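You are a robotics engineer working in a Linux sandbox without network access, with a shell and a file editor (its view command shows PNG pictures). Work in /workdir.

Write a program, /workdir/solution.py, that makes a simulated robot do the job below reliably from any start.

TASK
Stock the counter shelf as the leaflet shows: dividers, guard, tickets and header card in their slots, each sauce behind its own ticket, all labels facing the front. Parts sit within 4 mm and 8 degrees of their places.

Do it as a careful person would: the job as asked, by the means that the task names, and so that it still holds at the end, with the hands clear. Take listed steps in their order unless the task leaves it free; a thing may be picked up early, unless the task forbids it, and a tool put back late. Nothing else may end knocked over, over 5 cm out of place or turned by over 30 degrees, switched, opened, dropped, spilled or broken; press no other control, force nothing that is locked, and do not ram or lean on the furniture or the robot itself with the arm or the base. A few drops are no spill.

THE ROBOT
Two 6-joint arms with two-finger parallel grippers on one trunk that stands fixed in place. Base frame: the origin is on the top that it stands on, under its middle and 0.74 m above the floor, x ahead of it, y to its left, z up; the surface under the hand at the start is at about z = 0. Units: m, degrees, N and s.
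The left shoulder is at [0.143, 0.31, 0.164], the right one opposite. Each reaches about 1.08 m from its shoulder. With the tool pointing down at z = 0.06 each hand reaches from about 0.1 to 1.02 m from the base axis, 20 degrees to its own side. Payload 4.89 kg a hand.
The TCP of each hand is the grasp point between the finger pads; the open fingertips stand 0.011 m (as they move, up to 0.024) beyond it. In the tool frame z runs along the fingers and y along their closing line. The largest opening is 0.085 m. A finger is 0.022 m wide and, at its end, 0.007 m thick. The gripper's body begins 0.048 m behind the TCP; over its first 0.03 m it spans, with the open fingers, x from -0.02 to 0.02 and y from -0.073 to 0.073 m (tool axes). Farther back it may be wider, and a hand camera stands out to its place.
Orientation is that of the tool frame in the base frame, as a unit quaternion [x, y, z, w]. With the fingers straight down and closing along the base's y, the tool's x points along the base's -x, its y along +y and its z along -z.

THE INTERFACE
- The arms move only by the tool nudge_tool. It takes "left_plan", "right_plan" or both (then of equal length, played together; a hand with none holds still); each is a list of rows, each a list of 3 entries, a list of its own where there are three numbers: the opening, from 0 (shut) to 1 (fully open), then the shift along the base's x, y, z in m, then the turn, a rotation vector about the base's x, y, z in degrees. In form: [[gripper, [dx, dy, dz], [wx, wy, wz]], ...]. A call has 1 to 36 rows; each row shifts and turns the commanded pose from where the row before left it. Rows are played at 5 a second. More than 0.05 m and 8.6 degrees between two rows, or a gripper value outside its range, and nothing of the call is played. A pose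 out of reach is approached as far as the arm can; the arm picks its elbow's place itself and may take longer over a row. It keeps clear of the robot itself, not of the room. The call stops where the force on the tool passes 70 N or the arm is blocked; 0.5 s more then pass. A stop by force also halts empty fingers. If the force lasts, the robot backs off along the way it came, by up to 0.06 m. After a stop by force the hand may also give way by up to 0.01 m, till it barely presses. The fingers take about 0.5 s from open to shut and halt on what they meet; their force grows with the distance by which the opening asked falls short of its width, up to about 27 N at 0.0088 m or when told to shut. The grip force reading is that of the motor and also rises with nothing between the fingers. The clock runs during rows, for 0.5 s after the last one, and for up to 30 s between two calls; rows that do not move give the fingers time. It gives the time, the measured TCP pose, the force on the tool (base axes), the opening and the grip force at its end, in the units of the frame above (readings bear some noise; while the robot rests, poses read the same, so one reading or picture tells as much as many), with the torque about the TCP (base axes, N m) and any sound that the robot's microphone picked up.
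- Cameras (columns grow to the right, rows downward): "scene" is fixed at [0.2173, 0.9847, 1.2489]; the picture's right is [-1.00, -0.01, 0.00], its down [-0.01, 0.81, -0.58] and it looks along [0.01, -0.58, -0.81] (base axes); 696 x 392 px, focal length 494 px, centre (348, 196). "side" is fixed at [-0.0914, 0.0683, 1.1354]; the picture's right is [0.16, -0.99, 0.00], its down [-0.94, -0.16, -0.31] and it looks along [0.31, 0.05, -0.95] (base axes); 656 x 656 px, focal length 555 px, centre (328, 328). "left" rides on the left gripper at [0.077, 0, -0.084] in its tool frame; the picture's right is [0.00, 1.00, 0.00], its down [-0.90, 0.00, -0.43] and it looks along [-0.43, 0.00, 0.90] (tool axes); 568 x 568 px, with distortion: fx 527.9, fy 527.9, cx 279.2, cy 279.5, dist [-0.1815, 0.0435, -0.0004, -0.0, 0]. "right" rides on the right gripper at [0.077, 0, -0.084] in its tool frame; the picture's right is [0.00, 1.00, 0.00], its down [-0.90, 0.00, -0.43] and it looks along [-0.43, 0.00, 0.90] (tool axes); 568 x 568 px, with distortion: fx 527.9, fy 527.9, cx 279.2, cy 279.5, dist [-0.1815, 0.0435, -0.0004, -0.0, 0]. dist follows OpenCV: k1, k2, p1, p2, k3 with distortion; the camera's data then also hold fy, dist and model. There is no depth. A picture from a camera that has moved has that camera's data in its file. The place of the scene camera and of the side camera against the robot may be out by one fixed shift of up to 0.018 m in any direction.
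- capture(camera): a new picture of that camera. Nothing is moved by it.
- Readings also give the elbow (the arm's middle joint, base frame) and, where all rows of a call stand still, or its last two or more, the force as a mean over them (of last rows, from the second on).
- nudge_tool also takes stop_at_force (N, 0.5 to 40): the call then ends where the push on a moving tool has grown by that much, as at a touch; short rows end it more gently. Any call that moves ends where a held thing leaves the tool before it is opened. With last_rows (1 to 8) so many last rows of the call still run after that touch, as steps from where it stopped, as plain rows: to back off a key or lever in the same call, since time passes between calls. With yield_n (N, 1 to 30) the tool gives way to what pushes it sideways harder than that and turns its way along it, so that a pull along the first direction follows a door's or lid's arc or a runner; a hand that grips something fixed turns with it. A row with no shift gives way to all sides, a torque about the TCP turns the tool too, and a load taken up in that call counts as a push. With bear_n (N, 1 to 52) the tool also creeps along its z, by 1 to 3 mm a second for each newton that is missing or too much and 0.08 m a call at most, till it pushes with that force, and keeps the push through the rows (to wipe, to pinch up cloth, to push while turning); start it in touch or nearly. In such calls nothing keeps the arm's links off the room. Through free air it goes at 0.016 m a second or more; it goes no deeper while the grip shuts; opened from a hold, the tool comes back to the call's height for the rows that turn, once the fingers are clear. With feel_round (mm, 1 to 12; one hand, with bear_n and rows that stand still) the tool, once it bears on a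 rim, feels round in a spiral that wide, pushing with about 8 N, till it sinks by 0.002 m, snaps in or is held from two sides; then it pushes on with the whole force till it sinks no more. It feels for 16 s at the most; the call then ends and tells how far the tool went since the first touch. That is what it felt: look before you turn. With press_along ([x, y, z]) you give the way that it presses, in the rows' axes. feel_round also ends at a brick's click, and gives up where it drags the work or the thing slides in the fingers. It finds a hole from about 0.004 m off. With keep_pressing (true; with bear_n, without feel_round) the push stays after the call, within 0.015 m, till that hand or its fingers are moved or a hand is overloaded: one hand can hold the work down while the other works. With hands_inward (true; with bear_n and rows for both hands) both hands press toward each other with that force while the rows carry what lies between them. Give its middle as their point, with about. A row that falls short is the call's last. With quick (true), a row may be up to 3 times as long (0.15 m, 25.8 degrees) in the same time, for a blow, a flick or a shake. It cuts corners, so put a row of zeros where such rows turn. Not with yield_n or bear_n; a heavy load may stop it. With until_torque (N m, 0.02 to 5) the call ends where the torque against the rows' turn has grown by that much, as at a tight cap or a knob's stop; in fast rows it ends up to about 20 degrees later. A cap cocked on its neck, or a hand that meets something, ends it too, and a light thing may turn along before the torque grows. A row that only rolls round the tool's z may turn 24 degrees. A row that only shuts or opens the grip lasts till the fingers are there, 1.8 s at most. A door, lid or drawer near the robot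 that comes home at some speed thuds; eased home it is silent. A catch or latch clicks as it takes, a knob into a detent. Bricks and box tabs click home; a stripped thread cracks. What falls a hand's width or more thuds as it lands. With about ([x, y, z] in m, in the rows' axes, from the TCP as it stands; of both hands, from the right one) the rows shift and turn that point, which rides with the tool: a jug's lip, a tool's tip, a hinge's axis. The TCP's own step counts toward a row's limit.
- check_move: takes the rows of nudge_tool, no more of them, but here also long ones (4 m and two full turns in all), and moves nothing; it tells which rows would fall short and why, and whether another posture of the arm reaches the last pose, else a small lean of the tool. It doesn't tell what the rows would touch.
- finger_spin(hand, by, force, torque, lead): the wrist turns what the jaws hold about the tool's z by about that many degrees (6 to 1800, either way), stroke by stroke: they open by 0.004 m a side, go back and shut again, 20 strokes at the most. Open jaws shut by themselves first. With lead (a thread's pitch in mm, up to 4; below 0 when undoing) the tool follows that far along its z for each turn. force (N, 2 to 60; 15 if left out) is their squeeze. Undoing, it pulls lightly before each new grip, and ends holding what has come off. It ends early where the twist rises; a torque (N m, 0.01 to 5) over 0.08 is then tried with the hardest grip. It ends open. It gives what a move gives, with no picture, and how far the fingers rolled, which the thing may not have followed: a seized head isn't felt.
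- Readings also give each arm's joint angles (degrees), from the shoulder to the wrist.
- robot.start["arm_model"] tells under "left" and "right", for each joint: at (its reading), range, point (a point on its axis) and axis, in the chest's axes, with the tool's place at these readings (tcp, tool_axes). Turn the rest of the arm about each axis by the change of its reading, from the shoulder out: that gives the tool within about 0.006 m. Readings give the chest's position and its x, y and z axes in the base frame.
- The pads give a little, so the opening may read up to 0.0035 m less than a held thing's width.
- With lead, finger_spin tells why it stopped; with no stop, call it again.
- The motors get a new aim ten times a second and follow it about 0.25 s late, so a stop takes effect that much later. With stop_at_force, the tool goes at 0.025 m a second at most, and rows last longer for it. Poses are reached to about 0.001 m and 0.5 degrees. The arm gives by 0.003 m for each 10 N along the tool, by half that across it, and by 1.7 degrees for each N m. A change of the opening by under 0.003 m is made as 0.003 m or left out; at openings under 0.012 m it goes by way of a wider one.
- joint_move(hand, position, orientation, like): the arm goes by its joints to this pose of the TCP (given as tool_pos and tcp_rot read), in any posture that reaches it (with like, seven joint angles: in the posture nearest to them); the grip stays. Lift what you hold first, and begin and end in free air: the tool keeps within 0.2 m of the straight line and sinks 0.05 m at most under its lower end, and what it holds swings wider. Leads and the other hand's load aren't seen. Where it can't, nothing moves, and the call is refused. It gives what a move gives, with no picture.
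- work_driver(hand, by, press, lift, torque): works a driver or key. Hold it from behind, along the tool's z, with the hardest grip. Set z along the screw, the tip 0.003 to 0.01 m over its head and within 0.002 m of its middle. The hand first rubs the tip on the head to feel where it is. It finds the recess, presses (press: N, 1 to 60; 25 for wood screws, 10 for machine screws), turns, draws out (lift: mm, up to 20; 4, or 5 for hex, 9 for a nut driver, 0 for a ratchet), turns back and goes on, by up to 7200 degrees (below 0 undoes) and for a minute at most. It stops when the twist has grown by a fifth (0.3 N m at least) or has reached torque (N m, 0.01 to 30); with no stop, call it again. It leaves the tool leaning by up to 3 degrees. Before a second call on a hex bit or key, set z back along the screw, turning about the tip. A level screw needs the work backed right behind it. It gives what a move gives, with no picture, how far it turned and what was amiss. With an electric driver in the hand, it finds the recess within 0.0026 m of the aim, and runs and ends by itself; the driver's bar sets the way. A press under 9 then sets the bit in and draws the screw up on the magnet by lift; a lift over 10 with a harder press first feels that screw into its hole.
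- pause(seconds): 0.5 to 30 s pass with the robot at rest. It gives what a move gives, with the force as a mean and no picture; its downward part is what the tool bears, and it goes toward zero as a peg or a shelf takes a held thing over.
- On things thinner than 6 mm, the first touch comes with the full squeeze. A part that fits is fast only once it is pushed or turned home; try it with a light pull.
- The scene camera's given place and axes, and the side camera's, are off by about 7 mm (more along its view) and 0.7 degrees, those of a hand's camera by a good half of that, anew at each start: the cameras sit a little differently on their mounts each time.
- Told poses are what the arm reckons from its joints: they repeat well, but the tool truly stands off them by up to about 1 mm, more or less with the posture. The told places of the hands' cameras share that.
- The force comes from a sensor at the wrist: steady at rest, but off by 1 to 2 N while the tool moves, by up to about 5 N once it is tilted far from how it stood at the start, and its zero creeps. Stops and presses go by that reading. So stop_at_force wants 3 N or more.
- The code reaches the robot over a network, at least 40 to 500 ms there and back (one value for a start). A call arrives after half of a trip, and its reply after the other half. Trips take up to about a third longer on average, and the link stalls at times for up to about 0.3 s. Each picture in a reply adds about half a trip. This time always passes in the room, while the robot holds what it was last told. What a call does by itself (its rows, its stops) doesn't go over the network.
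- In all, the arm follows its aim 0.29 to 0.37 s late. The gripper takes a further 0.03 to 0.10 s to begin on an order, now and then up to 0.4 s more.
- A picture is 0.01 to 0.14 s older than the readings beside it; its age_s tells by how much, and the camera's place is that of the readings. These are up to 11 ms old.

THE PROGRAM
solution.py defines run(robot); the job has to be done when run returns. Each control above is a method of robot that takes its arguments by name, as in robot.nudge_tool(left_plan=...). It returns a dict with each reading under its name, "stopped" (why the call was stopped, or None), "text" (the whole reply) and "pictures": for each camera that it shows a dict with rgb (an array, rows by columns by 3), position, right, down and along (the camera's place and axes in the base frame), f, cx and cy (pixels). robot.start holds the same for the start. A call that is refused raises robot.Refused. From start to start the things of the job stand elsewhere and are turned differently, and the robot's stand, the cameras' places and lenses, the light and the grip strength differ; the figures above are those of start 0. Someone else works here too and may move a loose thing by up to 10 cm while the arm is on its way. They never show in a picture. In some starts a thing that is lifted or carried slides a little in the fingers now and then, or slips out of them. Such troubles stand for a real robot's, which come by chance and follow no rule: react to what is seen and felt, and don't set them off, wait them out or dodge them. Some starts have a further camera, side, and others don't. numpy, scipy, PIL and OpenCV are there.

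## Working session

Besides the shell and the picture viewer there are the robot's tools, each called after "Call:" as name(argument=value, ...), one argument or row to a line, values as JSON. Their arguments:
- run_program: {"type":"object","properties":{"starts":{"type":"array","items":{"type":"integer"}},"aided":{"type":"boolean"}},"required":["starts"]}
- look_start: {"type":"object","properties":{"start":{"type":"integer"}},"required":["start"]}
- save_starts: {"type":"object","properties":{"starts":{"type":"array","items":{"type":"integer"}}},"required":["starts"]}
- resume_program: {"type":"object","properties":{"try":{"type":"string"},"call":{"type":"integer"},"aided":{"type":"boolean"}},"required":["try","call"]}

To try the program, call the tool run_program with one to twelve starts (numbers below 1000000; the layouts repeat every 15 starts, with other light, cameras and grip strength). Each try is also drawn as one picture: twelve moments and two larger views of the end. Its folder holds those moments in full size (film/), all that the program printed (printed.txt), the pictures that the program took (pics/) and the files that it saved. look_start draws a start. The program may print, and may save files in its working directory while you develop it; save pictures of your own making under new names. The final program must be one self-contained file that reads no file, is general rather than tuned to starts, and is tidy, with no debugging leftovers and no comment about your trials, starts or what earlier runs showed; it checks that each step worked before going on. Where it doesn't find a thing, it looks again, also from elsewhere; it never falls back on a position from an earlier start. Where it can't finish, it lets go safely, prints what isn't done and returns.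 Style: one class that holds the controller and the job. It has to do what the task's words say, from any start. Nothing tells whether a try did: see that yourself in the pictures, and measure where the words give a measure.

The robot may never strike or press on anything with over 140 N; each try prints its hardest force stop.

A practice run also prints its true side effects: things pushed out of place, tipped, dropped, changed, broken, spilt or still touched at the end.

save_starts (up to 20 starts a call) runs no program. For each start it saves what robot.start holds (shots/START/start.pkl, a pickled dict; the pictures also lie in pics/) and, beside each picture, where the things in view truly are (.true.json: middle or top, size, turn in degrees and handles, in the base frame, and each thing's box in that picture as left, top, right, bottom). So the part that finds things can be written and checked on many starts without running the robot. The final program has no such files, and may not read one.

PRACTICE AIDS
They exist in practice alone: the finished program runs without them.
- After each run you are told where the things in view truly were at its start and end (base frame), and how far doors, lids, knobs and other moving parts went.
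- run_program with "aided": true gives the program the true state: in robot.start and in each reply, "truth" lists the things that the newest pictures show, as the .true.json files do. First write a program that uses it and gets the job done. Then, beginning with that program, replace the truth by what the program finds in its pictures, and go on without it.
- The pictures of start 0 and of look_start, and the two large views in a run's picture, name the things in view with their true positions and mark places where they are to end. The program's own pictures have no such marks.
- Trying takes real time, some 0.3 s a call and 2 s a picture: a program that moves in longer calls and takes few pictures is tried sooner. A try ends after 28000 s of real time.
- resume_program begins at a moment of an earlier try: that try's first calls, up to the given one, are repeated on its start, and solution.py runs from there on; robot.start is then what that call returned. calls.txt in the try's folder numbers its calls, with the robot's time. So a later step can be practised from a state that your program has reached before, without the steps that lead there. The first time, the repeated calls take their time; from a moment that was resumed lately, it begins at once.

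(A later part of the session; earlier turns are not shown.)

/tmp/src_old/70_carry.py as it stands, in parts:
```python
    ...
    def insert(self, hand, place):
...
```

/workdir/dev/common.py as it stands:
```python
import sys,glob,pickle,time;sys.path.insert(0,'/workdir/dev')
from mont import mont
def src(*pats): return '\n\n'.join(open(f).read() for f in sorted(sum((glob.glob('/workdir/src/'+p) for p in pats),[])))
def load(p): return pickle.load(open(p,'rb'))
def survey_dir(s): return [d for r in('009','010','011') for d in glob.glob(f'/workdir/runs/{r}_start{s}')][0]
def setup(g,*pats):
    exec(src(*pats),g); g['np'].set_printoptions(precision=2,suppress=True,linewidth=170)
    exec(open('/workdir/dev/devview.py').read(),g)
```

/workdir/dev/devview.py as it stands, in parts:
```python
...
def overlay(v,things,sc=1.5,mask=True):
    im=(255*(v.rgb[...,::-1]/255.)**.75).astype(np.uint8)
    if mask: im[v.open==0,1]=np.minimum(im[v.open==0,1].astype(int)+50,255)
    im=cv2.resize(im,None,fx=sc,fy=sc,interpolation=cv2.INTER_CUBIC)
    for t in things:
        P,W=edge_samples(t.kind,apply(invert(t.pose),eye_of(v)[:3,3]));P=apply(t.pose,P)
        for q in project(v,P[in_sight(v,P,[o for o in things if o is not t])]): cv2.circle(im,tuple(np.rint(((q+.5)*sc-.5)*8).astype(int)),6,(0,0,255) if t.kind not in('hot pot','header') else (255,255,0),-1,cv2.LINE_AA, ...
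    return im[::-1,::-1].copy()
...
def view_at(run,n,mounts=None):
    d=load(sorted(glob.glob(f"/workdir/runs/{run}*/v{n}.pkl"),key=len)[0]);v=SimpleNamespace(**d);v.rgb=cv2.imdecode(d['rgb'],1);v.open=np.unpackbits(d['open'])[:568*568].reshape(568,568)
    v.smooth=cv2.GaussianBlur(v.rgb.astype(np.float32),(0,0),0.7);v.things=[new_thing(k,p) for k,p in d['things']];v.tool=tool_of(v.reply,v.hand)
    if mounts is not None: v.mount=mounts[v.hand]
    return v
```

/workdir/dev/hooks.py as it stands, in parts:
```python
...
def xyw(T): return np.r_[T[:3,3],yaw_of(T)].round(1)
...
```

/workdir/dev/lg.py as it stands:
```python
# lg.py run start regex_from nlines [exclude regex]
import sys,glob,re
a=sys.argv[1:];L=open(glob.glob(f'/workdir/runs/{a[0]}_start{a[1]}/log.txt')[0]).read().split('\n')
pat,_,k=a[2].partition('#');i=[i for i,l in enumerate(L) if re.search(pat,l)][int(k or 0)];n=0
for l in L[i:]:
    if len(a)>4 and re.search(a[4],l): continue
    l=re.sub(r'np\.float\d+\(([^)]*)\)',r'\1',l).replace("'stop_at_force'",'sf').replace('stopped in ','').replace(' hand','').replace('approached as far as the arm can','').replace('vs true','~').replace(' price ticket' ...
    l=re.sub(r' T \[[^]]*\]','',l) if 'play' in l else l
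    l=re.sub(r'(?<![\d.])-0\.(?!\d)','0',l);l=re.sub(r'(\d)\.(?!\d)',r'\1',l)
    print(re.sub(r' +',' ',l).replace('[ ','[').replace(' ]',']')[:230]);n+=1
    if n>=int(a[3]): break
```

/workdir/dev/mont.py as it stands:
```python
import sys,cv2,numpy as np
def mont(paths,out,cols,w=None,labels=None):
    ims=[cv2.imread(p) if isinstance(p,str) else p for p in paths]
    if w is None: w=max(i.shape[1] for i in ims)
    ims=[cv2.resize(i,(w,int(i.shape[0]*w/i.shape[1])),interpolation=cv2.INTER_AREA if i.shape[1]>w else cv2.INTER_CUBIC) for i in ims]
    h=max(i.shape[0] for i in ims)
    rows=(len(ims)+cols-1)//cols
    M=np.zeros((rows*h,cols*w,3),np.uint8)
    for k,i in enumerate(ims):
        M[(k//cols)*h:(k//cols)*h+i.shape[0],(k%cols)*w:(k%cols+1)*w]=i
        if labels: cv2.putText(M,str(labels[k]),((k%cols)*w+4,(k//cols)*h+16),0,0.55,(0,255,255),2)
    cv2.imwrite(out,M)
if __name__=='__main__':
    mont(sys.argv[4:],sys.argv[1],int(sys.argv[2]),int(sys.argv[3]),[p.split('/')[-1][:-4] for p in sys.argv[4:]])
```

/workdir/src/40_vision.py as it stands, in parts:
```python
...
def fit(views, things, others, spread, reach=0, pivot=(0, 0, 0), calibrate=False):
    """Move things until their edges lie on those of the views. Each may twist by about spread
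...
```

Call:
run_program(
  starts=[15,17,18,19,20,23,24,26,28,29,21,27],
  aided=true,
)

```text
start 15: the program ran to its end; ended at 1726 s after 722 calls; force stops 0; side effects: none; picture: runs/022_start15/film.png
truly, at the start (base frame, m): shelf divider middle [0.254, -0.102, 0.032], turned 8.0 degrees; shelf divider middle [0.261, -0.15, 0.032], turned 8.0 degrees; shelf divider middle [0.267, -0.198, 0.032], turned 8.0 degrees; front guard middle [0.236, -0.302, 0.022], turned 8.0 degrees; header card middle [0.23, -0.257, 0.046], turned 8.0 degrees; peanut butter price ticket middle [0.088, -0.216, 0.028], turned -82.0 degrees; sesame paste price ticket middle [0.149, -0.208, 0.028], turned -82.0 degrees; hot pot dip price ticket middle [0.077, -0.139, 0.028], turned -82.0 degrees; oyster sauce price ticket middle [0.139, -0.13, 0.028], turned -82.0 degrees; small sesame paste jar middle [0.28, 0.579, 0.044], turned -68.0 degrees; small peanut butter jar middle [0.243, 0.51, 0.044], turned -153.0 degrees; small hot pot dip jar middle [0.207, 0.441, 0.052], turned -43.0 degrees; small peanut butter jar middle [0.349, 0.543, 0.044], turned 162.0 degrees; small sesame paste jar middle [0.312, 0.474, 0.044], turned -138.0 degrees; small hot pot dip jar middle [0.276, 0.405, 0.052], turned -103.0 degrees; small oyster sauce bottle middle [0.382, 0.437, 0.063], turned -173.0 degrees
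truly, at the end (base frame, m): shelf divider middle [0.29, 0.044, 0.074], turned 0.0 degrees; shelf divider middle [0.289, 0.12, 0.074], turned 0.0 degrees; shelf divider middle [0.289, 0.196, 0.074], turned 0.0 degrees; front guard middle [0.22, 0.12, 0.064], turned -90.0 degrees; header card middle [0.363, 0.121, 0.188], turned -90.0 degrees; peanut butter price ticket middle [0.186, 0.234, 0.028], turned -90.0 degrees; sesame paste price ticket middle [0.186, 0.158, 0.028], turned -90.0 degrees; hot pot dip price ticket middle [0.187, 0.082, 0.028], turned -90.0 degrees; oyster sauce price ticket middle [0.186, 0.006, 0.028], turned -90.0 degrees; small sesame paste jar middle [0.318, 0.159, 0.09], turned -89.0 degrees; small peanut butter jar middle [0.26, 0.234, 0.09], turned -91.0 degrees; small hot pot dip jar middle [0.258, 0.082, 0.098], turned -91.0 degrees; small peanut butter jar middle [0.318, 0.234, 0.09], turned -85.0 degrees; small sesame paste jar middle [0.259, 0.157, 0.09], turned -91.0 degrees; small hot pot dip jar middle [0.318, 0.082, 0.098], turned -90.0 degrees; small oyster sauce bottle middle [0.317, 0.007, 0.109], turned -90.0 degrees
Trouble: the divider has slipped out of the fingers.
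Trouble: the guard has slipped out of the fingers.
The shelf is stocked.

start 17: the program ran to its end; ended at 731 s after 327 calls; force stops 0; side effects: none; picture: runs/022_start17/film.png
truly, at the start (base frame, m): shelf divider middle [0.252, -0.125, 0.032], turned -1.0 degrees; shelf divider middle [0.251, -0.173, 0.032], turned -1.0 degrees; shelf divider middle [0.25, -0.221, 0.032], turned -1.0 degrees; front guard middle [0.204, -0.319, 0.022], turned -1.0 degrees; header card middle [0.204, -0.274, 0.046], turned -1.0 degrees; peanut butter price ticket middle [0.07, -0.212, 0.028], turned -91.0 degrees; sesame paste price ticket middle [0.132, -0.213, 0.028], turned -91.0 degrees; hot pot dip price ticket middle [0.072, -0.134, 0.028], turned -91.0 degrees; oyster sauce price ticket middle [0.134, -0.135, 0.028], turned -91.0 degrees; small sesame paste jar middle [0.312, 0.565, 0.044], turned -66.0 degrees; small peanut butter jar middle [0.278, 0.495, 0.044], turned -151.0 degrees; small hot pot dip jar middle [0.244, 0.425, 0.052], turned -41.0 degrees; small peanut butter jar middle [0.382, 0.531, 0.044], turned 164.0 degrees; small sesame paste jar middle [0.348, 0.461, 0.044], turned -136.0 degrees; small hot pot dip jar middle [0.314, 0.391, 0.052], turned -101.0 degrees; small oyster sauce bottle middle [0.418, 0.427, 0.063], turned -171.0 degrees
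truly, at the end (base frame, m): shelf divider middle [0.289, 0.044, 0.074], turned 0.0 degrees; shelf divider middle [0.289, 0.118, 0.074], turned 0.0 degrees; shelf divider middle [0.29, 0.196, 0.074], turned 0.0 degrees; front guard middle [0.22, 0.115, 0.089], turned -90.0 degrees; header card middle [0.361, 0.12, 0.188], turned -90.0 degrees; peanut butter price ticket middle [0.071, -0.211, 0.028], turned -91.0 degrees; sesame paste price ticket middle [0.133, -0.212, 0.028], turned -91.0 degrees; hot pot dip price ticket middle [0.071, -0.133, 0.028], turned -91.0 degrees; oyster sauce price ticket middle [0.133, -0.134, 0.028], turned -91.0 degrees; small sesame paste jar middle [0.312, 0.565, 0.044], turned -66.0 degrees; small peanut butter jar middle [0.278, 0.495, 0.044], turned -151.0 degrees; small hot pot dip jar middle [0.244, 0.425, 0.052], turned -41.0 degrees; small peanut butter jar middle [0.382, 0.531, 0.044], turned 164.0 degrees; small sesame paste jar middle [0.348, 0.461, 0.044], turned -136.0 degrees; small hot pot dip jar middle [0.314, 0.391, 0.052], turned -101.0 degrees; small oyster sauce bottle middle [0.418, 0.427, 0.063], turned -171.0 degrees
Trouble: cannot get the guard into its place.
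Not done: guard, peanut ticket, peanut, sesame ticket, sesame, hot pot ticket, hot pot, oyster ticket, oyster.

start 18: the program ran to its end; ended at 1451 s after 672 calls; force stops 0; side effects: none; picture: runs/022_start18/film.png
truly, at the start (base frame, m): shelf divider middle [0.418, -0.19, 0.032], turned -16.0 degrees; shelf divider middle [0.405, -0.236, 0.032], turned -16.0 degrees; shelf divider middle [0.391, -0.282, 0.032], turned -16.0 degrees; front guard middle [0.32, -0.364, 0.022], turned -16.0 degrees; header card middle [0.333, -0.321, 0.046], turned -16.0 degrees; peanut butter price ticket middle [0.22, -0.226, 0.028], turned -106.0 degrees; sesame paste price ticket middle [0.28, -0.243, 0.028], turned -106.0 degrees; hot pot dip price ticket middle [0.242, -0.151, 0.028], turned -106.0 degrees; oyster sauce price ticket middle [0.302, -0.168, 0.028], turned -106.0 degrees; small sesame paste jar middle [0.325, 0.477, 0.044], turned -29.0 degrees; small peanut butter jar middle [0.34, 0.401, 0.044], turned -114.0 degrees; small hot pot dip jar middle [0.356, 0.324, 0.052], turned -4.0 degrees; small peanut butter jar middle [0.402, 0.493, 0.044], turned -159.0 degrees; small sesame paste jar middle [0.417, 0.416, 0.044], turned -99.0 degrees; small hot pot dip jar middle [0.432, 0.339, 0.052], turned -64.0 degrees; small oyster sauce bottle middle [0.494, 0.431, 0.063], turned -134.0 degrees
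truly, at the end (base frame, m): shelf divider middle [0.339, -0.006, 0.074], turned 0.0 degrees; shelf divider middle [0.34, 0.07, 0.074], turned 0.0 degrees; shelf divider middle [0.34, 0.146, 0.074], turned 0.0 degrees; front guard middle [0.27, 0.069, 0.064], turned -90.0 degrees; header card middle [0.411, 0.071, 0.188], turned -90.0 degrees; peanut butter price ticket middle [0.237, 0.184, 0.028], turned -90.0 degrees; sesame paste price ticket middle [0.237, 0.107, 0.028], turned -90.0 degrees; hot pot dip price ticket middle [0.236, 0.033, 0.028], turned -90.0 degrees; oyster sauce price ticket middle [0.236, -0.044, 0.028], turned -90.0 degrees; small sesame paste jar middle [0.31, 0.107, 0.09], turned -92.0 degrees; small peanut butter jar middle [0.368, 0.183, 0.09], turned -90.0 degrees; small hot pot dip jar middle [0.368, 0.032, 0.098], turned -90.0 degrees; small peanut butter jar middle [0.309, 0.183, 0.09], turned -92.0 degrees; small sesame paste jar middle [0.367, 0.107, 0.09], turned -91.0 degrees; small hot pot dip jar middle [0.31, 0.031, 0.098], turned -89.0 degrees; small oyster sauce bottle middle [0.31, -0.044, 0.109], turned -90.0 degrees
The shelf is stocked.

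start 19: the program ran to its end; ended at 1465 s after 634 calls; force stops 0; side effects: none; picture: runs/022_start19/film.png
truly, at the start (base frame, m): shelf divider middle [0.345, -0.156, 0.032], turned -10.0 degrees; shelf divider middle [0.337, -0.203, 0.032], turned -10.0 degrees; shelf divider middle [0.328, -0.251, 0.032], turned -10.0 degrees; front guard middle [0.266, -0.34, 0.022], turned -10.0 degrees; header card middle [0.274, -0.296, 0.046], turned -10.0 degrees; peanut butter price ticket middle [0.152, -0.213, 0.028], turned -100.0 degrees; sesame paste price ticket middle [0.213, -0.224, 0.028], turned -100.0 degrees; hot pot dip price ticket middle [0.166, -0.136, 0.028], turned -100.0 degrees; oyster sauce price ticket middle [0.227, -0.147, 0.028], turned -100.0 degrees; small sesame paste jar middle [0.27, 0.505, 0.044], turned -36.0 degrees; small peanut butter jar middle [0.274, 0.427, 0.044], turned -121.0 degrees; small hot pot dip jar middle [0.279, 0.35, 0.052], turned -11.0 degrees; small peanut butter jar middle [0.347, 0.51, 0.044], turned -166.0 degrees; small sesame paste jar middle [0.352, 0.432, 0.044], turned -106.0 degrees; small hot pot dip jar middle [0.357, 0.354, 0.052], turned -71.0 degrees; small oyster sauce bottle middle [0.43, 0.437, 0.063], turned -141.0 degrees
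truly, at the end (base frame, m): shelf divider middle [0.289, -0.006, 0.074], turned 0.0 degrees; shelf divider middle [0.289, 0.07, 0.074], turned 0.0 degrees; shelf divider middle [0.289, 0.146, 0.074], turned 0.0 degrees; front guard middle [0.22, 0.07, 0.064], turned -90.0 degrees; header card middle [0.361, 0.07, 0.188], turned -90.0 degrees; peanut butter price ticket middle [0.187, 0.184, 0.028], turned -90.0 degrees; sesame paste price ticket middle [0.187, 0.109, 0.028], turned -90.0 degrees; hot pot dip price ticket middle [0.186, 0.032, 0.028], turned -90.0 degrees; oyster sauce price ticket middle [0.186, -0.044, 0.028], turned -90.0 degrees; small sesame paste jar middle [0.26, 0.107, 0.09], turned -91.0 degrees; small peanut butter jar middle [0.317, 0.184, 0.09], turned -88.0 degrees; small hot pot dip jar middle [0.318, 0.031, 0.098], turned -90.0 degrees; small peanut butter jar middle [0.26, 0.184, 0.09], turned -92.0 degrees; small sesame paste jar middle [0.317, 0.108, 0.09], turned -88.0 degrees; small hot pot dip jar middle [0.26, 0.032, 0.098], turned -92.0 degrees; small oyster sauce bottle middle [0.259, -0.044, 0.109], turned -92.0 degrees
The shelf is stocked.

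start 20: the program ran to its end; ended at 1645 s after 667 calls; force stops 0; side effects: none; picture: runs/022_start20/film.png
truly, at the start (base frame, m): shelf divider middle [0.338, -0.291, 0.032], turned 20.0 degrees; shelf divider middle [0.354, -0.336, 0.032], turned 20.0 degrees; shelf divider middle [0.371, -0.381, 0.032], turned 20.0 degrees; front guard middle [0.363, -0.49, 0.022], turned 20.0 degrees; header card middle [0.347, -0.447, 0.046], turned 20.0 degrees; peanut butter price ticket middle [0.2, -0.438, 0.028], turned -70.0 degrees; sesame paste price ticket middle [0.258, -0.416, 0.028], turned -70.0 degrees; hot pot dip price ticket middle [0.173, -0.364, 0.028], turned -70.0 degrees; oyster sauce price ticket middle [0.231, -0.343, 0.028], turned -70.0 degrees; small sesame paste jar middle [0.247, 0.365, 0.044], turned -47.0 degrees; small peanut butter jar middle [0.237, 0.287, 0.044], turned -132.0 degrees; small hot pot dip jar middle [0.227, 0.21, 0.052], turned -22.0 degrees; small peanut butter jar middle [0.324, 0.355, 0.044], turned -177.0 degrees; small sesame paste jar middle [0.314, 0.278, 0.044], turned -117.0 degrees; small hot pot dip jar middle [0.305, 0.2, 0.052], turned -82.0 degrees; small oyster sauce bottle middle [0.392, 0.268, 0.063], turned -152.0 degrees
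truly, at the end (base frame, m): shelf divider middle [0.339, -0.106, 0.074], turned 0.0 degrees; shelf divider middle [0.339, -0.03, 0.074], turned 0.0 degrees; shelf divider middle [0.339, 0.046, 0.074], turned 0.0 degrees; front guard middle [0.27, -0.03, 0.064], turned -90.0 degrees; header card middle [0.411, -0.029, 0.188], turned -90.0 degrees; peanut butter price ticket middle [0.237, 0.084, 0.028], turned -90.0 degrees; sesame paste price ticket middle [0.236, 0.007, 0.028], turned -90.0 degrees; hot pot dip price ticket middle [0.236, -0.069, 0.028], turned -90.0 degrees; oyster sauce price ticket middle [0.236, -0.144, 0.028], turned -90.0 degrees; small sesame paste jar middle [0.368, 0.008, 0.09], turned -88.0 degrees; small peanut butter jar middle [0.369, 0.083, 0.09], turned -92.0 degrees; small hot pot dip jar middle [0.368, -0.068, 0.098], turned -89.0 degrees; small peanut butter jar middle [0.31, 0.083, 0.09], turned -92.0 degrees; small sesame paste jar middle [0.31, 0.006, 0.09], turned -92.0 degrees; small hot pot dip jar middle [0.309, -0.067, 0.098], turned -86.0 degrees; small oyster sauce bottle middle [0.367, -0.144, 0.109], turned -90.0 degrees
The shelf is stocked.

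start 23: the program ran to its end; ended at 1627 s after 769 calls; force stops 0; side effects: none; picture: runs/022_start23/film.png
truly, at the start (base frame, m): shelf divider middle [0.378, -0.294, 0.032], turned -4.0 degrees; shelf divider middle [0.375, -0.342, 0.032], turned -4.0 degrees; shelf divider middle [0.372, -0.39, 0.032], turned -4.0 degrees; front guard middle [0.321, -0.486, 0.022], turned -4.0 degrees; header card middle [0.323, -0.441, 0.046], turned -4.0 degrees; peanut butter price ticket middle [0.192, -0.373, 0.028], turned -94.0 degrees; sesame paste price ticket middle [0.254, -0.376, 0.028], turned -94.0 degrees; hot pot dip price ticket middle [0.197, -0.295, 0.028], turned -94.0 degrees; oyster sauce price ticket middle [0.259, -0.299, 0.028], turned -94.0 degrees; small sesame paste jar middle [0.218, 0.408, 0.044], turned -37.0 degrees; small peanut butter jar middle [0.222, 0.33, 0.044], turned -122.0 degrees; small hot pot dip jar middle [0.226, 0.253, 0.052], turned -12.0 degrees; small peanut butter jar middle [0.296, 0.412, 0.044], turned -167.0 degrees; small sesame paste jar middle [0.3, 0.334, 0.044], turned -107.0 degrees; small hot pot dip jar middle [0.304, 0.256, 0.052], turned -72.0 degrees; small oyster sauce bottle middle [0.378, 0.338, 0.063], turned -142.0 degrees
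truly, at the end (base frame, m): shelf divider middle [0.339, -0.106, 0.074], turned 0.0 degrees; shelf divider middle [0.339, -0.03, 0.074], turned 0.0 degrees; shelf divider middle [0.339, 0.046, 0.074], turned 0.0 degrees; front guard middle [0.27, -0.031, 0.064], turned -90.0 degrees; header card middle [0.411, -0.029, 0.188], turned -90.0 degrees; peanut butter price ticket middle [0.237, 0.084, 0.028], turned -90.0 degrees; sesame paste price ticket middle [0.236, 0.008, 0.028], turned -90.0 degrees; hot pot dip price ticket middle [0.236, -0.068, 0.028], turned -90.0 degrees; oyster sauce price ticket middle [0.235, -0.144, 0.028], turned -90.0 degrees; small sesame paste jar middle [0.367, 0.008, 0.09], turned -92.0 degrees; small peanut butter jar middle [0.367, 0.083, 0.09], turned -93.0 degrees; small hot pot dip jar middle [0.31, -0.068, 0.098], turned -89.0 degrees; small peanut butter jar middle [0.31, 0.084, 0.09], turned -93.0 degrees; small sesame paste jar middle [0.31, 0.008, 0.09], turned -91.0 degrees; small hot pot dip jar middle [0.366, -0.068, 0.098], turned -90.0 degrees; small oyster sauce bottle middle [0.367, -0.144, 0.109], turned -91.0 degrees
Trouble: the divider has slipped out of the fingers.
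Trouble: the divider has slipped out of the fingers.
The shelf is stocked.

start 24: the program ran to its end; ended at 1635 s after 734 calls; force stops 0; side effects: none; picture: runs/022_start24/film.png
truly, at the start (base frame, m): shelf divider middle [0.362, -0.294, 0.032], turned -3.0 degrees; shelf divider middle [0.36, -0.342, 0.032], turned -3.0 degrees; shelf divider middle [0.357, -0.39, 0.032], turned -3.0 degrees; front guard middle [0.306, -0.486, 0.022], turned -3.0 degrees; header card middle [0.309, -0.442, 0.046], turned -3.0 degrees; peanut butter price ticket middle [0.177, -0.374, 0.028], turned -93.0 degrees; sesame paste price ticket middle [0.239, -0.377, 0.028], turned -93.0 degrees; hot pot dip price ticket middle [0.182, -0.296, 0.028], turned -93.0 degrees; oyster sauce price ticket middle [0.244, -0.3, 0.028], turned -93.0 degrees; small sesame paste jar middle [0.223, 0.37, 0.044], turned -33.0 degrees; small peanut butter jar middle [0.233, 0.292, 0.044], turned -118.0 degrees; small hot pot dip jar middle [0.243, 0.215, 0.052], turned -8.0 degrees; small peanut butter jar middle [0.301, 0.379, 0.044], turned -163.0 degrees; small sesame paste jar middle [0.311, 0.302, 0.044], turned -103.0 degrees; small hot pot dip jar middle [0.32, 0.225, 0.052], turned -68.0 degrees; small oyster sauce bottle middle [0.388, 0.312, 0.063], turned -138.0 degrees
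truly, at the end (base frame, m): shelf divider middle [0.339, -0.106, 0.074], turned 0.0 degrees; shelf divider middle [0.339, -0.03, 0.074], turned 0.0 degrees; shelf divider middle [0.339, 0.046, 0.074], turned 0.0 degrees; front guard middle [0.27, -0.031, 0.064], turned -90.0 degrees; header card middle [0.411, -0.03, 0.188], turned -90.0 degrees; peanut butter price ticket middle [0.236, 0.084, 0.028], turned -90.0 degrees; sesame paste price ticket middle [0.236, 0.007, 0.028], turned -90.0 degrees; hot pot dip price ticket middle [0.236, -0.069, 0.028], turned -90.0 degrees; oyster sauce price ticket middle [0.236, -0.144, 0.028], turned -91.0 degrees; small sesame paste jar middle [0.367, 0.008, 0.09], turned -91.0 degrees; small peanut butter jar middle [0.368, 0.084, 0.09], turned -89.0 degrees; small hot pot dip jar middle [0.367, -0.068, 0.098], turned -91.0 degrees; small peanut butter jar middle [0.31, 0.084, 0.09], turned -91.0 degrees; small sesame paste jar middle [0.31, 0.007, 0.09], turned -91.0 degrees; small hot pot dip jar middle [0.31, -0.068, 0.098], turned -91.0 degrees; small oyster sauce bottle middle [0.311, -0.145, 0.109], turned -90.0 degrees
Trouble: the header has slipped out of the fingers.
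The shelf is stocked.

start 26: the program ran to its end; ended at 1509 s after 649 calls; force stops 0; side effects: none; picture: runs/022_start26/film.png
truly, at the start (base frame, m): shelf divider middle [0.395, -0.217, 0.032], turned 0.0 degrees; shelf divider middle [0.395, -0.265, 0.032], turned 0.0 degrees; shelf divider middle [0.395, -0.313, 0.032], turned 0.0 degrees; front guard middle [0.349, -0.411, 0.022], turned 0.0 degrees; header card middle [0.349, -0.366, 0.046], turned 0.0 degrees; peanut butter price ticket middle [0.215, -0.305, 0.028], turned -90.0 degrees; sesame paste price ticket middle [0.277, -0.306, 0.028], turned -90.0 degrees; hot pot dip price ticket middle [0.215, -0.227, 0.028], turned -90.0 degrees; oyster sauce price ticket middle [0.277, -0.228, 0.028], turned -90.0 degrees; small sesame paste jar middle [0.245, 0.412, 0.044], turned -35.0 degrees; small peanut butter jar middle [0.252, 0.335, 0.044], turned -120.0 degrees; small hot pot dip jar middle [0.258, 0.257, 0.052], turned -10.0 degrees; small peanut butter jar middle [0.322, 0.419, 0.044], turned -165.0 degrees; small sesame paste jar middle [0.329, 0.342, 0.044], turned -105.0 degrees; small hot pot dip jar middle [0.336, 0.264, 0.052], turned -70.0 degrees; small oyster sauce bottle middle [0.407, 0.349, 0.063], turned -140.0 degrees
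truly, at the end (base frame, m): shelf divider middle [0.339, -0.056, 0.074], turned 0.0 degrees; shelf divider middle [0.34, 0.02, 0.074], turned 0.0 degrees; shelf divider middle [0.34, 0.096, 0.074], turned 0.0 degrees; front guard middle [0.27, 0.02, 0.064], turned -90.0 degrees; header card middle [0.411, 0.019, 0.188], turned -90.0 degrees; peanut butter price ticket middle [0.236, 0.134, 0.028], turned -91.0 degrees; sesame paste price ticket middle [0.236, 0.058, 0.028], turned -90.0 degrees; hot pot dip price ticket middle [0.237, -0.018, 0.028], turned -90.0 degrees; oyster sauce price ticket middle [0.236, -0.094, 0.028], turned -90.0 degrees; small sesame paste jar middle [0.367, 0.057, 0.09], turned -93.0 degrees; small peanut butter jar middle [0.367, 0.134, 0.09], turned -87.0 degrees; small hot pot dip jar middle [0.309, -0.018, 0.098], turned -90.0 degrees; small peanut butter jar middle [0.309, 0.133, 0.09], turned -92.0 degrees; small sesame paste jar middle [0.311, 0.058, 0.09], turned -91.0 degrees; small hot pot dip jar middle [0.367, -0.019, 0.098], turned -90.0 degrees; small oyster sauce bottle middle [0.31, -0.094, 0.109], turned -90.0 degrees
The shelf is stocked.

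start 28: the program ran to its end; ended at 1426 s after 670 calls; force stops 0; side effects: none; picture: runs/022_start28/film.png
truly, at the start (base frame, m): shelf divider middle [0.353, -0.349, 0.032], turned 4.0 degrees; shelf divider middle [0.356, -0.397, 0.032], turned 4.0 degrees; shelf divider middle [0.359, -0.445, 0.032], turned 4.0 degrees; front guard middle [0.321, -0.547, 0.022], turned 4.0 degrees; header card middle [0.318, -0.502, 0.046], turned 4.0 degrees; peanut butter price ticket middle [0.179, -0.451, 0.028], turned -86.0 degrees; sesame paste price ticket middle [0.241, -0.447, 0.028], turned -86.0 degrees; hot pot dip price ticket middle [0.174, -0.373, 0.028], turned -86.0 degrees; oyster sauce price ticket middle [0.236, -0.369, 0.028], turned -86.0 degrees; small sesame paste jar middle [0.157, 0.237, 0.044], turned -27.0 degrees; small peanut butter jar middle [0.174, 0.161, 0.044], turned -112.0 degrees; small hot pot dip jar middle [0.192, 0.085, 0.052], turned -2.0 degrees; small peanut butter jar middle [0.233, 0.255, 0.044], turned -157.0 degrees; small sesame paste jar middle [0.25, 0.179, 0.044], turned -97.0 degrees; small hot pot dip jar middle [0.268, 0.103, 0.052], turned -62.0 degrees; small oyster sauce bottle middle [0.326, 0.197, 0.063], turned -132.0 degrees
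truly, at the end (base frame, m): shelf divider middle [0.339, -0.206, 0.074], turned 0.0 degrees; shelf divider middle [0.339, -0.13, 0.074], turned 0.0 degrees; shelf divider middle [0.339, -0.054, 0.074], turned 0.0 degrees; front guard middle [0.27, -0.13, 0.064], turned -90.0 degrees; header card middle [0.411, -0.13, 0.188], turned -90.0 degrees; peanut butter price ticket middle [0.237, -0.016, 0.028], turned -90.0 degrees; sesame paste price ticket middle [0.236, -0.092, 0.028], turned -90.0 degrees; hot pot dip price ticket middle [0.236, -0.167, 0.028], turned -90.0 degrees; oyster sauce price ticket middle [0.237, -0.243, 0.028], turned -90.0 degrees; small sesame paste jar middle [0.309, -0.092, 0.09], turned -88.0 degrees; small peanut butter jar middle [0.368, -0.016, 0.09], turned -90.0 degrees; small hot pot dip jar middle [0.368, -0.167, 0.098], turned -89.0 degrees; small peanut butter jar middle [0.309, -0.017, 0.09], turned -92.0 degrees; small sesame paste jar middle [0.367, -0.092, 0.09], turned -88.0 degrees; small hot pot dip jar middle [0.309, -0.168, 0.098], turned -89.0 degrees; small oyster sauce bottle middle [0.367, -0.245, 0.109], turned -89.0 degrees
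The shelf is stocked.

start 29: the program ran to its end; ended at 1428 s after 661 calls; force stops 0; side effects: none; picture: runs/022_start29/film.png
truly, at the start (base frame, m): shelf divider middle [0.341, -0.194, 0.032], turned 25.0 degrees; shelf divider middle [0.361, -0.237, 0.032], turned 25.0 degrees; shelf divider middle [0.382, -0.281, 0.032], turned 25.0 degrees; front guard middle [0.383, -0.389, 0.022], turned 25.0 degrees; header card middle [0.364, -0.349, 0.046], turned 25.0 degrees; peanut butter price ticket middle [0.216, -0.352, 0.028], turned -65.0 degrees; sesame paste price ticket middle [0.272, -0.325, 0.028], turned -65.0 degrees; hot pot dip price ticket middle [0.183, -0.281, 0.028], turned -65.0 degrees; oyster sauce price ticket middle [0.239, -0.255, 0.028], turned -65.0 degrees; small sesame paste jar middle [0.402, 0.477, 0.044], turned -65.0 degrees; small peanut butter jar middle [0.369, 0.406, 0.044], turned -150.0 degrees; small hot pot dip jar middle [0.336, 0.335, 0.052], turned -40.0 degrees; small peanut butter jar middle [0.473, 0.444, 0.044], turned 165.0 degrees; small sesame paste jar middle [0.44, 0.373, 0.044], turned -135.0 degrees; small hot pot dip jar middle [0.407, 0.302, 0.052], turned -100.0 degrees; small oyster sauce bottle middle [0.511, 0.341, 0.063], turned -170.0 degrees
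truly, at the end (base frame, m): shelf divider middle [0.339, -0.006, 0.074], turned 0.0 degrees; shelf divider middle [0.34, 0.07, 0.074], turned 0.0 degrees; shelf divider middle [0.34, 0.146, 0.074], turned 0.0 degrees; front guard middle [0.27, 0.07, 0.064], turned -90.0 degrees; header card middle [0.411, 0.069, 0.188], turned -90.0 degrees; peanut butter price ticket middle [0.236, 0.184, 0.028], turned -90.0 degrees; sesame paste price ticket middle [0.236, 0.108, 0.028], turned -90.0 degrees; hot pot dip price ticket middle [0.236, 0.033, 0.028], turned -90.0 degrees; oyster sauce price ticket middle [0.236, -0.044, 0.028], turned -90.0 degrees; small sesame paste jar middle [0.31, 0.108, 0.09], turned -91.0 degrees; small peanut butter jar middle [0.309, 0.184, 0.09], turned -91.0 degrees; small hot pot dip jar middle [0.367, 0.031, 0.098], turned -92.0 degrees; small peanut butter jar middle [0.368, 0.183, 0.09], turned -91.0 degrees; small sesame paste jar middle [0.367, 0.107, 0.09], turned -91.0 degrees; small hot pot dip jar middle [0.309, 0.031, 0.098], turned -90.0 degrees; small oyster sauce bottle middle [0.368, -0.044, 0.109], turned -92.0 degrees
The shelf is stocked.

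start 21: the program ran to its end; ended at 1694 s after 673 calls; force stops 0; side effects: none; picture: runs/022_start21/film.png
truly, at the start (base frame, m): shelf divider middle [0.328, -0.267, 0.032], turned 4.0 degrees; shelf divider middle [0.332, -0.315, 0.032], turned 4.0 degrees; shelf divider middle [0.336, -0.363, 0.032], turned 4.0 degrees; front guard middle [0.298, -0.465, 0.022], turned 4.0 degrees; header card middle [0.295, -0.42, 0.046], turned 4.0 degrees; peanut butter price ticket middle [0.156, -0.371, 0.028], turned -86.0 degrees; sesame paste price ticket middle [0.217, -0.366, 0.028], turned -86.0 degrees; oyster sauce price ticket middle [0.212, -0.288, 0.028], turned -86.0 degrees; small sesame paste jar middle [0.212, 0.39, 0.044], turned -25.0 degrees; small peanut butter jar middle [0.232, 0.315, 0.044], turned -110.0 degrees; small hot pot dip jar middle [0.252, 0.239, 0.052], turned 0.0 degrees; small peanut butter jar middle [0.288, 0.41, 0.044], turned -155.0 degrees; small sesame paste jar middle [0.307, 0.334, 0.044], turned -95.0 degrees; small hot pot dip jar middle [0.327, 0.259, 0.052], turned -60.0 degrees; small oyster sauce bottle middle [0.383, 0.354, 0.063], turned -130.0 degrees; small oyster sauce bottle middle [0.403, 0.279, 0.063], turned -35.0 degrees
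truly, at the end (base frame, m): shelf divider middle [0.339, -0.106, 0.074], turned 0.0 degrees; shelf divider middle [0.339, -0.03, 0.074], turned 0.0 degrees; shelf divider middle [0.339, 0.046, 0.074], turned 0.0 degrees; front guard middle [0.27, -0.03, 0.064], turned -90.0 degrees; header card middle [0.411, -0.03, 0.188], turned -90.0 degrees; peanut butter price ticket middle [0.236, 0.083, 0.028], turned -90.0 degrees; sesame paste price ticket middle [0.236, 0.008, 0.028], turned -90.0 degrees; hot pot dip price ticket middle [0.236, -0.068, 0.028], turned -90.0 degrees; oyster sauce price ticket middle [0.236, -0.145, 0.028], turned -90.0 degrees; small sesame paste jar middle [0.369, 0.007, 0.09], turned -91.0 degrees; small peanut butter jar middle [0.367, 0.084, 0.09], turned -89.0 degrees; small hot pot dip jar middle [0.309, -0.069, 0.098], turned -91.0 degrees; small peanut butter jar middle [0.31, 0.084, 0.09], turned -92.0 degrees; small sesame paste jar middle [0.31, 0.007, 0.09], turned -93.0 degrees; small hot pot dip jar middle [0.367, -0.069, 0.098], turned -90.0 degrees; small oyster sauce bottle middle [0.368, -0.144, 0.109], turned -91.0 degrees
The shelf is stocked.

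start 27: the program ran to its end; ended at 1414 s after 641 calls; force stops 0; side effects: none; picture: runs/022_start27/film.png
truly, at the start (base frame, m): shelf divider middle [0.416, -0.318, 0.032], turned -15.0 degrees; shelf divider middle [0.404, -0.365, 0.032], turned -15.0 degrees; shelf divider middle [0.392, -0.411, 0.032], turned -15.0 degrees; front guard middle [0.323, -0.495, 0.022], turned -15.0 degrees; header card middle [0.335, -0.452, 0.046], turned -15.0 degrees; peanut butter price ticket middle [0.219, -0.36, 0.028], turned -105.0 degrees; sesame paste price ticket middle [0.279, -0.375, 0.028], turned -105.0 degrees; hot pot dip price ticket middle [0.239, -0.284, 0.028], turned -105.0 degrees; oyster sauce price ticket middle [0.299, -0.3, 0.028], turned -105.0 degrees; small sesame paste jar middle [0.278, 0.428, 0.044], turned -61.0 degrees; small peanut butter jar middle [0.25, 0.355, 0.044], turned -146.0 degrees; small hot pot dip jar middle [0.222, 0.282, 0.052], turned -36.0 degrees; small peanut butter jar middle [0.35, 0.4, 0.044], turned 169.0 degrees; small sesame paste jar middle [0.323, 0.327, 0.044], turned -131.0 degrees; small hot pot dip jar middle [0.295, 0.254, 0.052], turned -96.0 degrees; small oyster sauce bottle middle [0.396, 0.3, 0.063], turned -166.0 degrees
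truly, at the end (base frame, m): shelf divider middle [0.339, -0.106, 0.074], turned 0.0 degrees; shelf divider middle [0.339, -0.03, 0.074], turned 0.0 degrees; shelf divider middle [0.339, 0.046, 0.074], turned 0.0 degrees; front guard middle [0.27, -0.03, 0.064], turned -90.0 degrees; header card middle [0.413, -0.029, 0.188], turned -90.0 degrees; peanut butter price ticket middle [0.237, 0.085, 0.028], turned -90.0 degrees; sesame paste price ticket middle [0.236, 0.007, 0.028], turned -90.0 degrees; hot pot dip price ticket middle [0.236, -0.068, 0.028], turned -90.0 degrees; oyster sauce price ticket middle [0.236, -0.144, 0.028], turned -90.0 degrees; small sesame paste jar middle [0.367, 0.008, 0.09], turned -92.0 degrees; small peanut butter jar middle [0.367, 0.084, 0.09], turned -91.0 degrees; small hot pot dip jar middle [0.31, -0.068, 0.098], turned -90.0 degrees; small peanut butter jar middle [0.309, 0.084, 0.09], turned -92.0 degrees; small sesame paste jar middle [0.31, 0.008, 0.09], turned -91.0 degrees; small hot pot dip jar middle [0.366, -0.069, 0.098], turned -91.0 degrees; small oyster sauce bottle middle [0.367, -0.144, 0.109], turned -90.0 degrees
The shelf is stocked.
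```

```bash
cd /workdir; python3 dev/lg.py 022 17 '> deliver guard' 60 'shelf =|sf: 4|force.: 4'
```

```text
> deliver guard left tilt 0 at [-20 0 38] t 469.4 call 213
 play l n31 t478 [183.6 -318.1 105.7] err [0.4 0 0.2] [-0.1 -0.11 -0.19] F [0.1 0.3 0.2] op 14.0 
pic 41 left t 477.6 call 216
< refit [v41] guard = 0.99 [203.6 -318 7.8 -0.7] ~ [-0.4 -1.1 -0.7] yaw 0.3 tilt 0/0.4
< refit [v41] guard = 0.99 [203.6 -318 7.8 -0.7] ~ [-0.4 -1.1 -0.7] yaw 0.3 tilt 0/0.4
< measure [v41] guard = 0.99 [203.6 -318 7.8 -0.7] ~ [-0.4 -1.1 -0.7] yaw 0.3 tilt 0/0.4
 play l n5 t480 [183.6 -318 85.7] err [0.1 0.2 0] [-0.07 -0.11 -0.08] F [0.1 0 0.1] op 14.0 {sf: 8} 
 play l n9 t484 [183.6 -318 45.7] err [0.2 0.1 0.4] [-0.07 -0.11 -0.08] F [0.4 0.1 0.1] op 14.0 {sf: 6} 
 play l n1 t486 [183.6 -318 45.7] err [0.2 0.2 0.6] [0.05 -0.11 0.04] F [0.2 0.9 0.7] op 2.7 
 play l n5 t488 [183.6 -318 65.7] err [-0.1 0.2 0.5] [-0.07 -0.11 -0.08] F [-0.1 -0.1 -0.9] op 2.7 {sf: 15} 
 play l n36 t498 [220.5 141.1 152.5] err [0.1 -0.3 0.2] [-0.06 0.44 -0.08] F [0 0.4 0.2] op 2.7 
 play r n35 t507 [448.6 120.7 330.1] err [0 -0.4 -0.2] [-0.28 -0.17 -0.08] F [-0.3 0.5 -0.3] op 85.3 
< face right [220.22 120.99 129.23] 411.20 [-0.08 -180.08] = True 
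pic 42 left t 507.2 call 227
pic 43 right t 507.2 call 228
 finger -0.5
< refit [v43] guard = 0.80 [220.8 123 114.8 -90.2] ~ [0.9 3 0.3] yaw -0.2 tilt 1/0.5
< sight left = True [220.8 123 114.8 -90.2] ~ [0.9 3 0.3] yaw -0.2 tilt 1/0.5 grasp [-17.7 -0.6 37.9 0 0.1 0.1]
> seat_plate left [220.4 121.3 50 -90.1] t 507.2 call 228
 play l n40 t518 [219.7 138.8 81.7] err [-0.1 0.2 55.2] [-0.44 0.02 -0.22] F [0.1 0 -0.3] op 2.7 {sf: 3} row 5 (left): touch 
 play l n37 t520 [219.6 139 81.9] err [-0.1 0.5 49.4] [0 0 0] F [-0.3 0.3 -0.4] op 2.7 {sf: 3} row 6 (left): touch 
 play l n33 t521 [219.5 139.5 81.9] err [-0.1 -0.3 49.2] [0.16 0 0] F [0.1 0.2 -0.7] op 2.7 {sf: 3} row 2 (left): touch 
< push_home = False height 43.2
< seat_plate = False [-0.2 -0.5 43.2 0.1 0 -0.1]
 play l n5 t523 [219.4 139.2 151.9] err [-0.3 0.3 0.4] [0 0 0] F [0 0.1 -1.1] op 2.7 {sf: 15} 
 play r n4 t526 [448.1 121.5 330.2] err [-0.4 0 -0.5] [-0.28 -0.17 -0.08] F [-0.1 0.2 -0.7] op 85.3 
< face right [219.67 121.83 129.38] 411.20 [-0.08 -180.08] = True 
pic 44 left t 525.5 call 240
pic 45 right t 525.5 call 241
 finger -0.25
< refit [v45] guard = 0.78 [219.9 120.2 115.1 -90.2] ~ [0.8 1.7 0.6] yaw -0.2 tilt 2/2.2
< sight left = True [219.9 120.2 115.1 -90.2] ~ [0.8 1.7 0.6] yaw -0.2 tilt 2/2.2 grasp [-17.9 -0.8 37.8 0 2.3 0.1]
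> seat_plate left [220.4 120.4 50 -90.1] t 525.5 call 241
 play l n40 t536 [219 138.3 81.5] err [0.2 -0.3 55.8] [0.28 0.46 -0.22] F [0.3 0.9 0] op 2.7 {sf: 3} row 5 (left): touch 
 play l n38 t538 [219.2 138 81.7] err [0.1 0.7 46] [-0.24 -0.08 0] F [0.7 0.5 -0.8] op 2.7 {sf: 3} row 9 (left): touch 
 play l n31 t542 [219.3 138.7 81.7] err [0.3 -1.1 27.7] [-0.49 0 0] F [0.2 0.8 1.4] op 2.7 {sf: 3} row 15 (left): touch 
 play l n19 t544 [219.6 137.6 81.5] err [0.1 0.4 27.8] [0 0 0] F [-0.2 0.3 0.9] op 2.7 {sf: 3} row 3 (left): touch 
< push_home = False height 21.8
< seat_plate = False [0.8 -0.1 21.8 0 -0.8 -0.1]
 play l n9 t547 [219.7 138 151.5] err [-0.8 -0.1 -0.4] [0.65 0 0] F [0.2 0.2 -0.9] op 2.7 {sf: 15} 
 play r n4 t549 [447.9 119.6 329.2] err [-0.6 0.7 -0.5] [-0.28 -0.17 -0.08] F [0.3 0.4 -0.5] op 85.3 
< face right [219.55 119.93 128.36] 411.20 [-0.08 -180.08] = True 
pic 46 left t 549.2 call 254
pic 47 right t 549.2 call 255
 finger -0.05
< refit [v47] guard = 1.00 [219.4 121.6 100 -90.2] ~ [0.5 3.5 -16.5] yaw -0.2 tilt 9/0.2
< sight left = True [219.4 121.6 100 -90.2] ~ [0.5 3.5 -16.5] yaw -0.2 tilt 9/0.2 grasp [-16.4 -0.6 51.1 0 2 0]
> seat_plate left [220.4 122.2 50 -90.1] t 549.2 call 255
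 play l n40 t565 [220.4 138.7 95.4] err [-0.5 -0.5 13.6] [0.41 -0.33 -0.01] F [0.1 0.7 -0.1] op 2.7 {sf: 3} row 33 (left): touch 
 play l n10 t567 [219.9 138.2 95] err [0.4 0.9 13.5] [0.24 0.08 0] F [0.4 0 0] op 2.7 {sf: 3} row 3 (left): touch 
 play l n9 t568 [220.3 139.1 95] err [0 0.1 13.5] [0 0 0] F [0.4 0.1 -0.3] op 2.7 {sf: 3} row 2 (left): touch 
< push_home = False height 7.5
 play l n1 t575 [220.3 139.2 108.5] err [-0.9 0.1 -21.2] [0.32 -0.16 0] F [0.2 -0.6 1] op 2.7 {'bear_n': 6, 'feel_round': 3, 'press_along': [0, 0, -1]} row 2 (left): it sank and bears again, or is held from two sides 
 play l n6 t577 [219.4 139.3 95.1] err [-0.1 0.3 -0.4] [0 0 0] F [-0.2 0.3 -1.2] op 2.7 {sf: 8} 
< push_home = False height -6.4
 play l n1 t583 [219.4 139.3 95.1] err [-0.5 0.9 -8] [-0.16 -0.65 0.15] F [1.7 0.4 0.4] op 2.7 {'bear_n': 6, 'feel_round': 3, 'press_along': [0, 0, -1]} row 2 (left): it sank and bears again, or is held from two sides 
 play l n6 t585 [218.9 140.2 95.1] err [-0.1 -0.2 -0.6] [0.08 0.08 0] F [0.4 0.1 -1] op 2.7 {sf: 8} 
< push_home = False height -6.6
< seat_plate = False [-1.6 -0.4 -6.6 0.7 0.2 0.1]
 play l n15 t590 [218.9 140.2 165.7] err [-0.4 0.4 -1] [0.08 0.08 0] F [0 0.2 -0.8] op 2.7 {sf: 15} 
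```

```bash
cd /workdir; cat > /tmp/a.py <<'E'
import sys;sys.path.insert(0,'/workdir/dev')
from common import *
setup(globals(),'[0-4]*.py')
v=view_at('022_start17',43);t=[t for t in v.things if t.kind=='guard'][0];sh=v.things[0]
print(xyw(t.pose),xyw(sh.pose),fit([v],[sh],v.things,[2,2,2,.1,.1,.4],12,(0,0,60)),xyw(sh.pose),[x for x in v.truth if 'guard' in x['name']][0]['centre'])
print(fit([v],[t],v.things,[4,0,4,0,4,0],40,(-20,0,27)),xyw(t.pose))
im=overlay(v,[t,sh],3);cv2.imwrite('/tmp/m.png',im[500:1400])
E
python3 /tmp/a.py; python3 dev/lg.py 022 17 'pic 42' 6; grep -h -A0 '< sight.*' runs/022*/log.txt | wc -l; for d in runs/022_* runs/020_*; do grep -h -A1 'refit.*guard.*' $d/log.txt | grep -A1 -B1 '< sight' | grep sight | head -1 | sed -E 's/.*(left|right).*vs true (\[[^]]*\]).*grasp (\[[^]]*\]).*/\1 \2 \3/' | tr -s ' ' | tr '\n' ' '; echo $d; done
```

```text
[220.2 121.  114.2 -90.2] [289.1 121.2  -0.1  -0.1] [(191, np.float32(0.92104864))] [288.6 120.8  -0.2  -0.1] [0.22, 0.12, 0.128]
[(61, np.float32(0.80132693))] [220.2 121.9 114.7 -90.2]
pic 42 left t 507.2 call 227
< refit [v42] shelf = 0.89 [288 119.1 0.1 0] 
pic 43 right t 507.2 call 228
< refit [v43] shelf = 0.92 [288.6 120.8 -0.2 -0.1] 
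 finger -0.5
< refit [v43] guard = 0.80 [220.8 123 114.8 -90.2] ~ [0.9 3 0.3] yaw -0.2 tilt 1/0.5
397
left [ 2. -0.4 0.5] [-18.2 -0.9 40.4 -0. -1.1 0.2] runs/022_start15
left [0.9 3. 0.3] [-17.7 -0.6 37.9 -0. 0.1 0.1] runs/022_start17
right [-0.2 -0.8 -1. ] [-20.7 0.2 39.4 -0. 0. 0.1] runs/022_start18
right [-1.5 1.5 -0.4] [39. 1. 39.2 -0. 0.1 -0.1] runs/022_start19
right [-0.9 0.8 -0.6] [ 20.1 -0.1 38.4 -0.3 -0. 179.9] runs/022_start20
right [-0.3 2.4 -0.4] [ 21.5 0.7 38.4 0.6 0. 180. ] runs/022_start21
right [-0. 2.1 -0.6] [22.7 -0.4 38.7 -0. -0.1 0.1] runs/022_start23
right [-0.7 0.2 0.7] [ 19.2 1. 37.8 -0.3 0. 180. ] runs/022_start24
right [0.1 1.4 0.1] [-19.8 -1. 39.1 -0. -0.3 0.1] runs/022_start26
right [-2. 0.9 0.3] [-21.1 2. 38.6 0. -0.3 0.1] runs/022_start27
right [1.9 0.2 0.2] [ 22.2 -1.7 38.2 -0.2 -0. 179.9] runs/022_start28
left [ 0.1 -0.8 -0.7] [-20.8 -0.3 37.9 0. 0.2 0.1] runs/022_start29
left [-0.3 0.8 -0.1] [ 22. 0.2 38.9 0. 0. -179.8] runs/020_start0
right [ 1. -0.6 -0.9] [-19.8 -0.7 39.7 -0. 0.2 -0.2] runs/020_start1
right [ 0.1 -0.2 0.2] [-17.2 -0.1 38.2 -0. 0.1 0. ] runs/020_start10
right [-0.6 -1.4 -0.6] [-22.2 1.1 39.4 -0. -0.2 0.1] runs/020_start12
right [ 0.3 0.4 -0. ] [20.7 0.7 38.5 0. 0.5 -0. ] runs/020_start13
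left [-1.7 1. -0.2] [ -19.3 1.5 39. 0.2 -0. -179.9] runs/020_start14
left [0.9 2.1 0.7] [ 22.1 -1.3 37.8 0.3 -0. -179.9] runs/020_start2
right [-0.5 0.4 0.1] [39.6 0.2 38.1 -0. -0.2 0.1] runs/020_start4
right [1.1 0.7 1. ] [-17.8 -1.3 37.9 0. 0.2 0. ] runs/020_start5
right [-1.8 -0.6 0.3] [18.9 1.6 38.1 -0. -0. -0. ] runs/020_start6
right [ 0.4 -2.1 0. ] [-22.4 -0.1 42.2 -0. -2.3 0. ] runs/020_start7
right [-1.3 -1.3 -0.6] [-20.3 1.1 38.8 -0. -0.5 0.1] runs/020_start8
```

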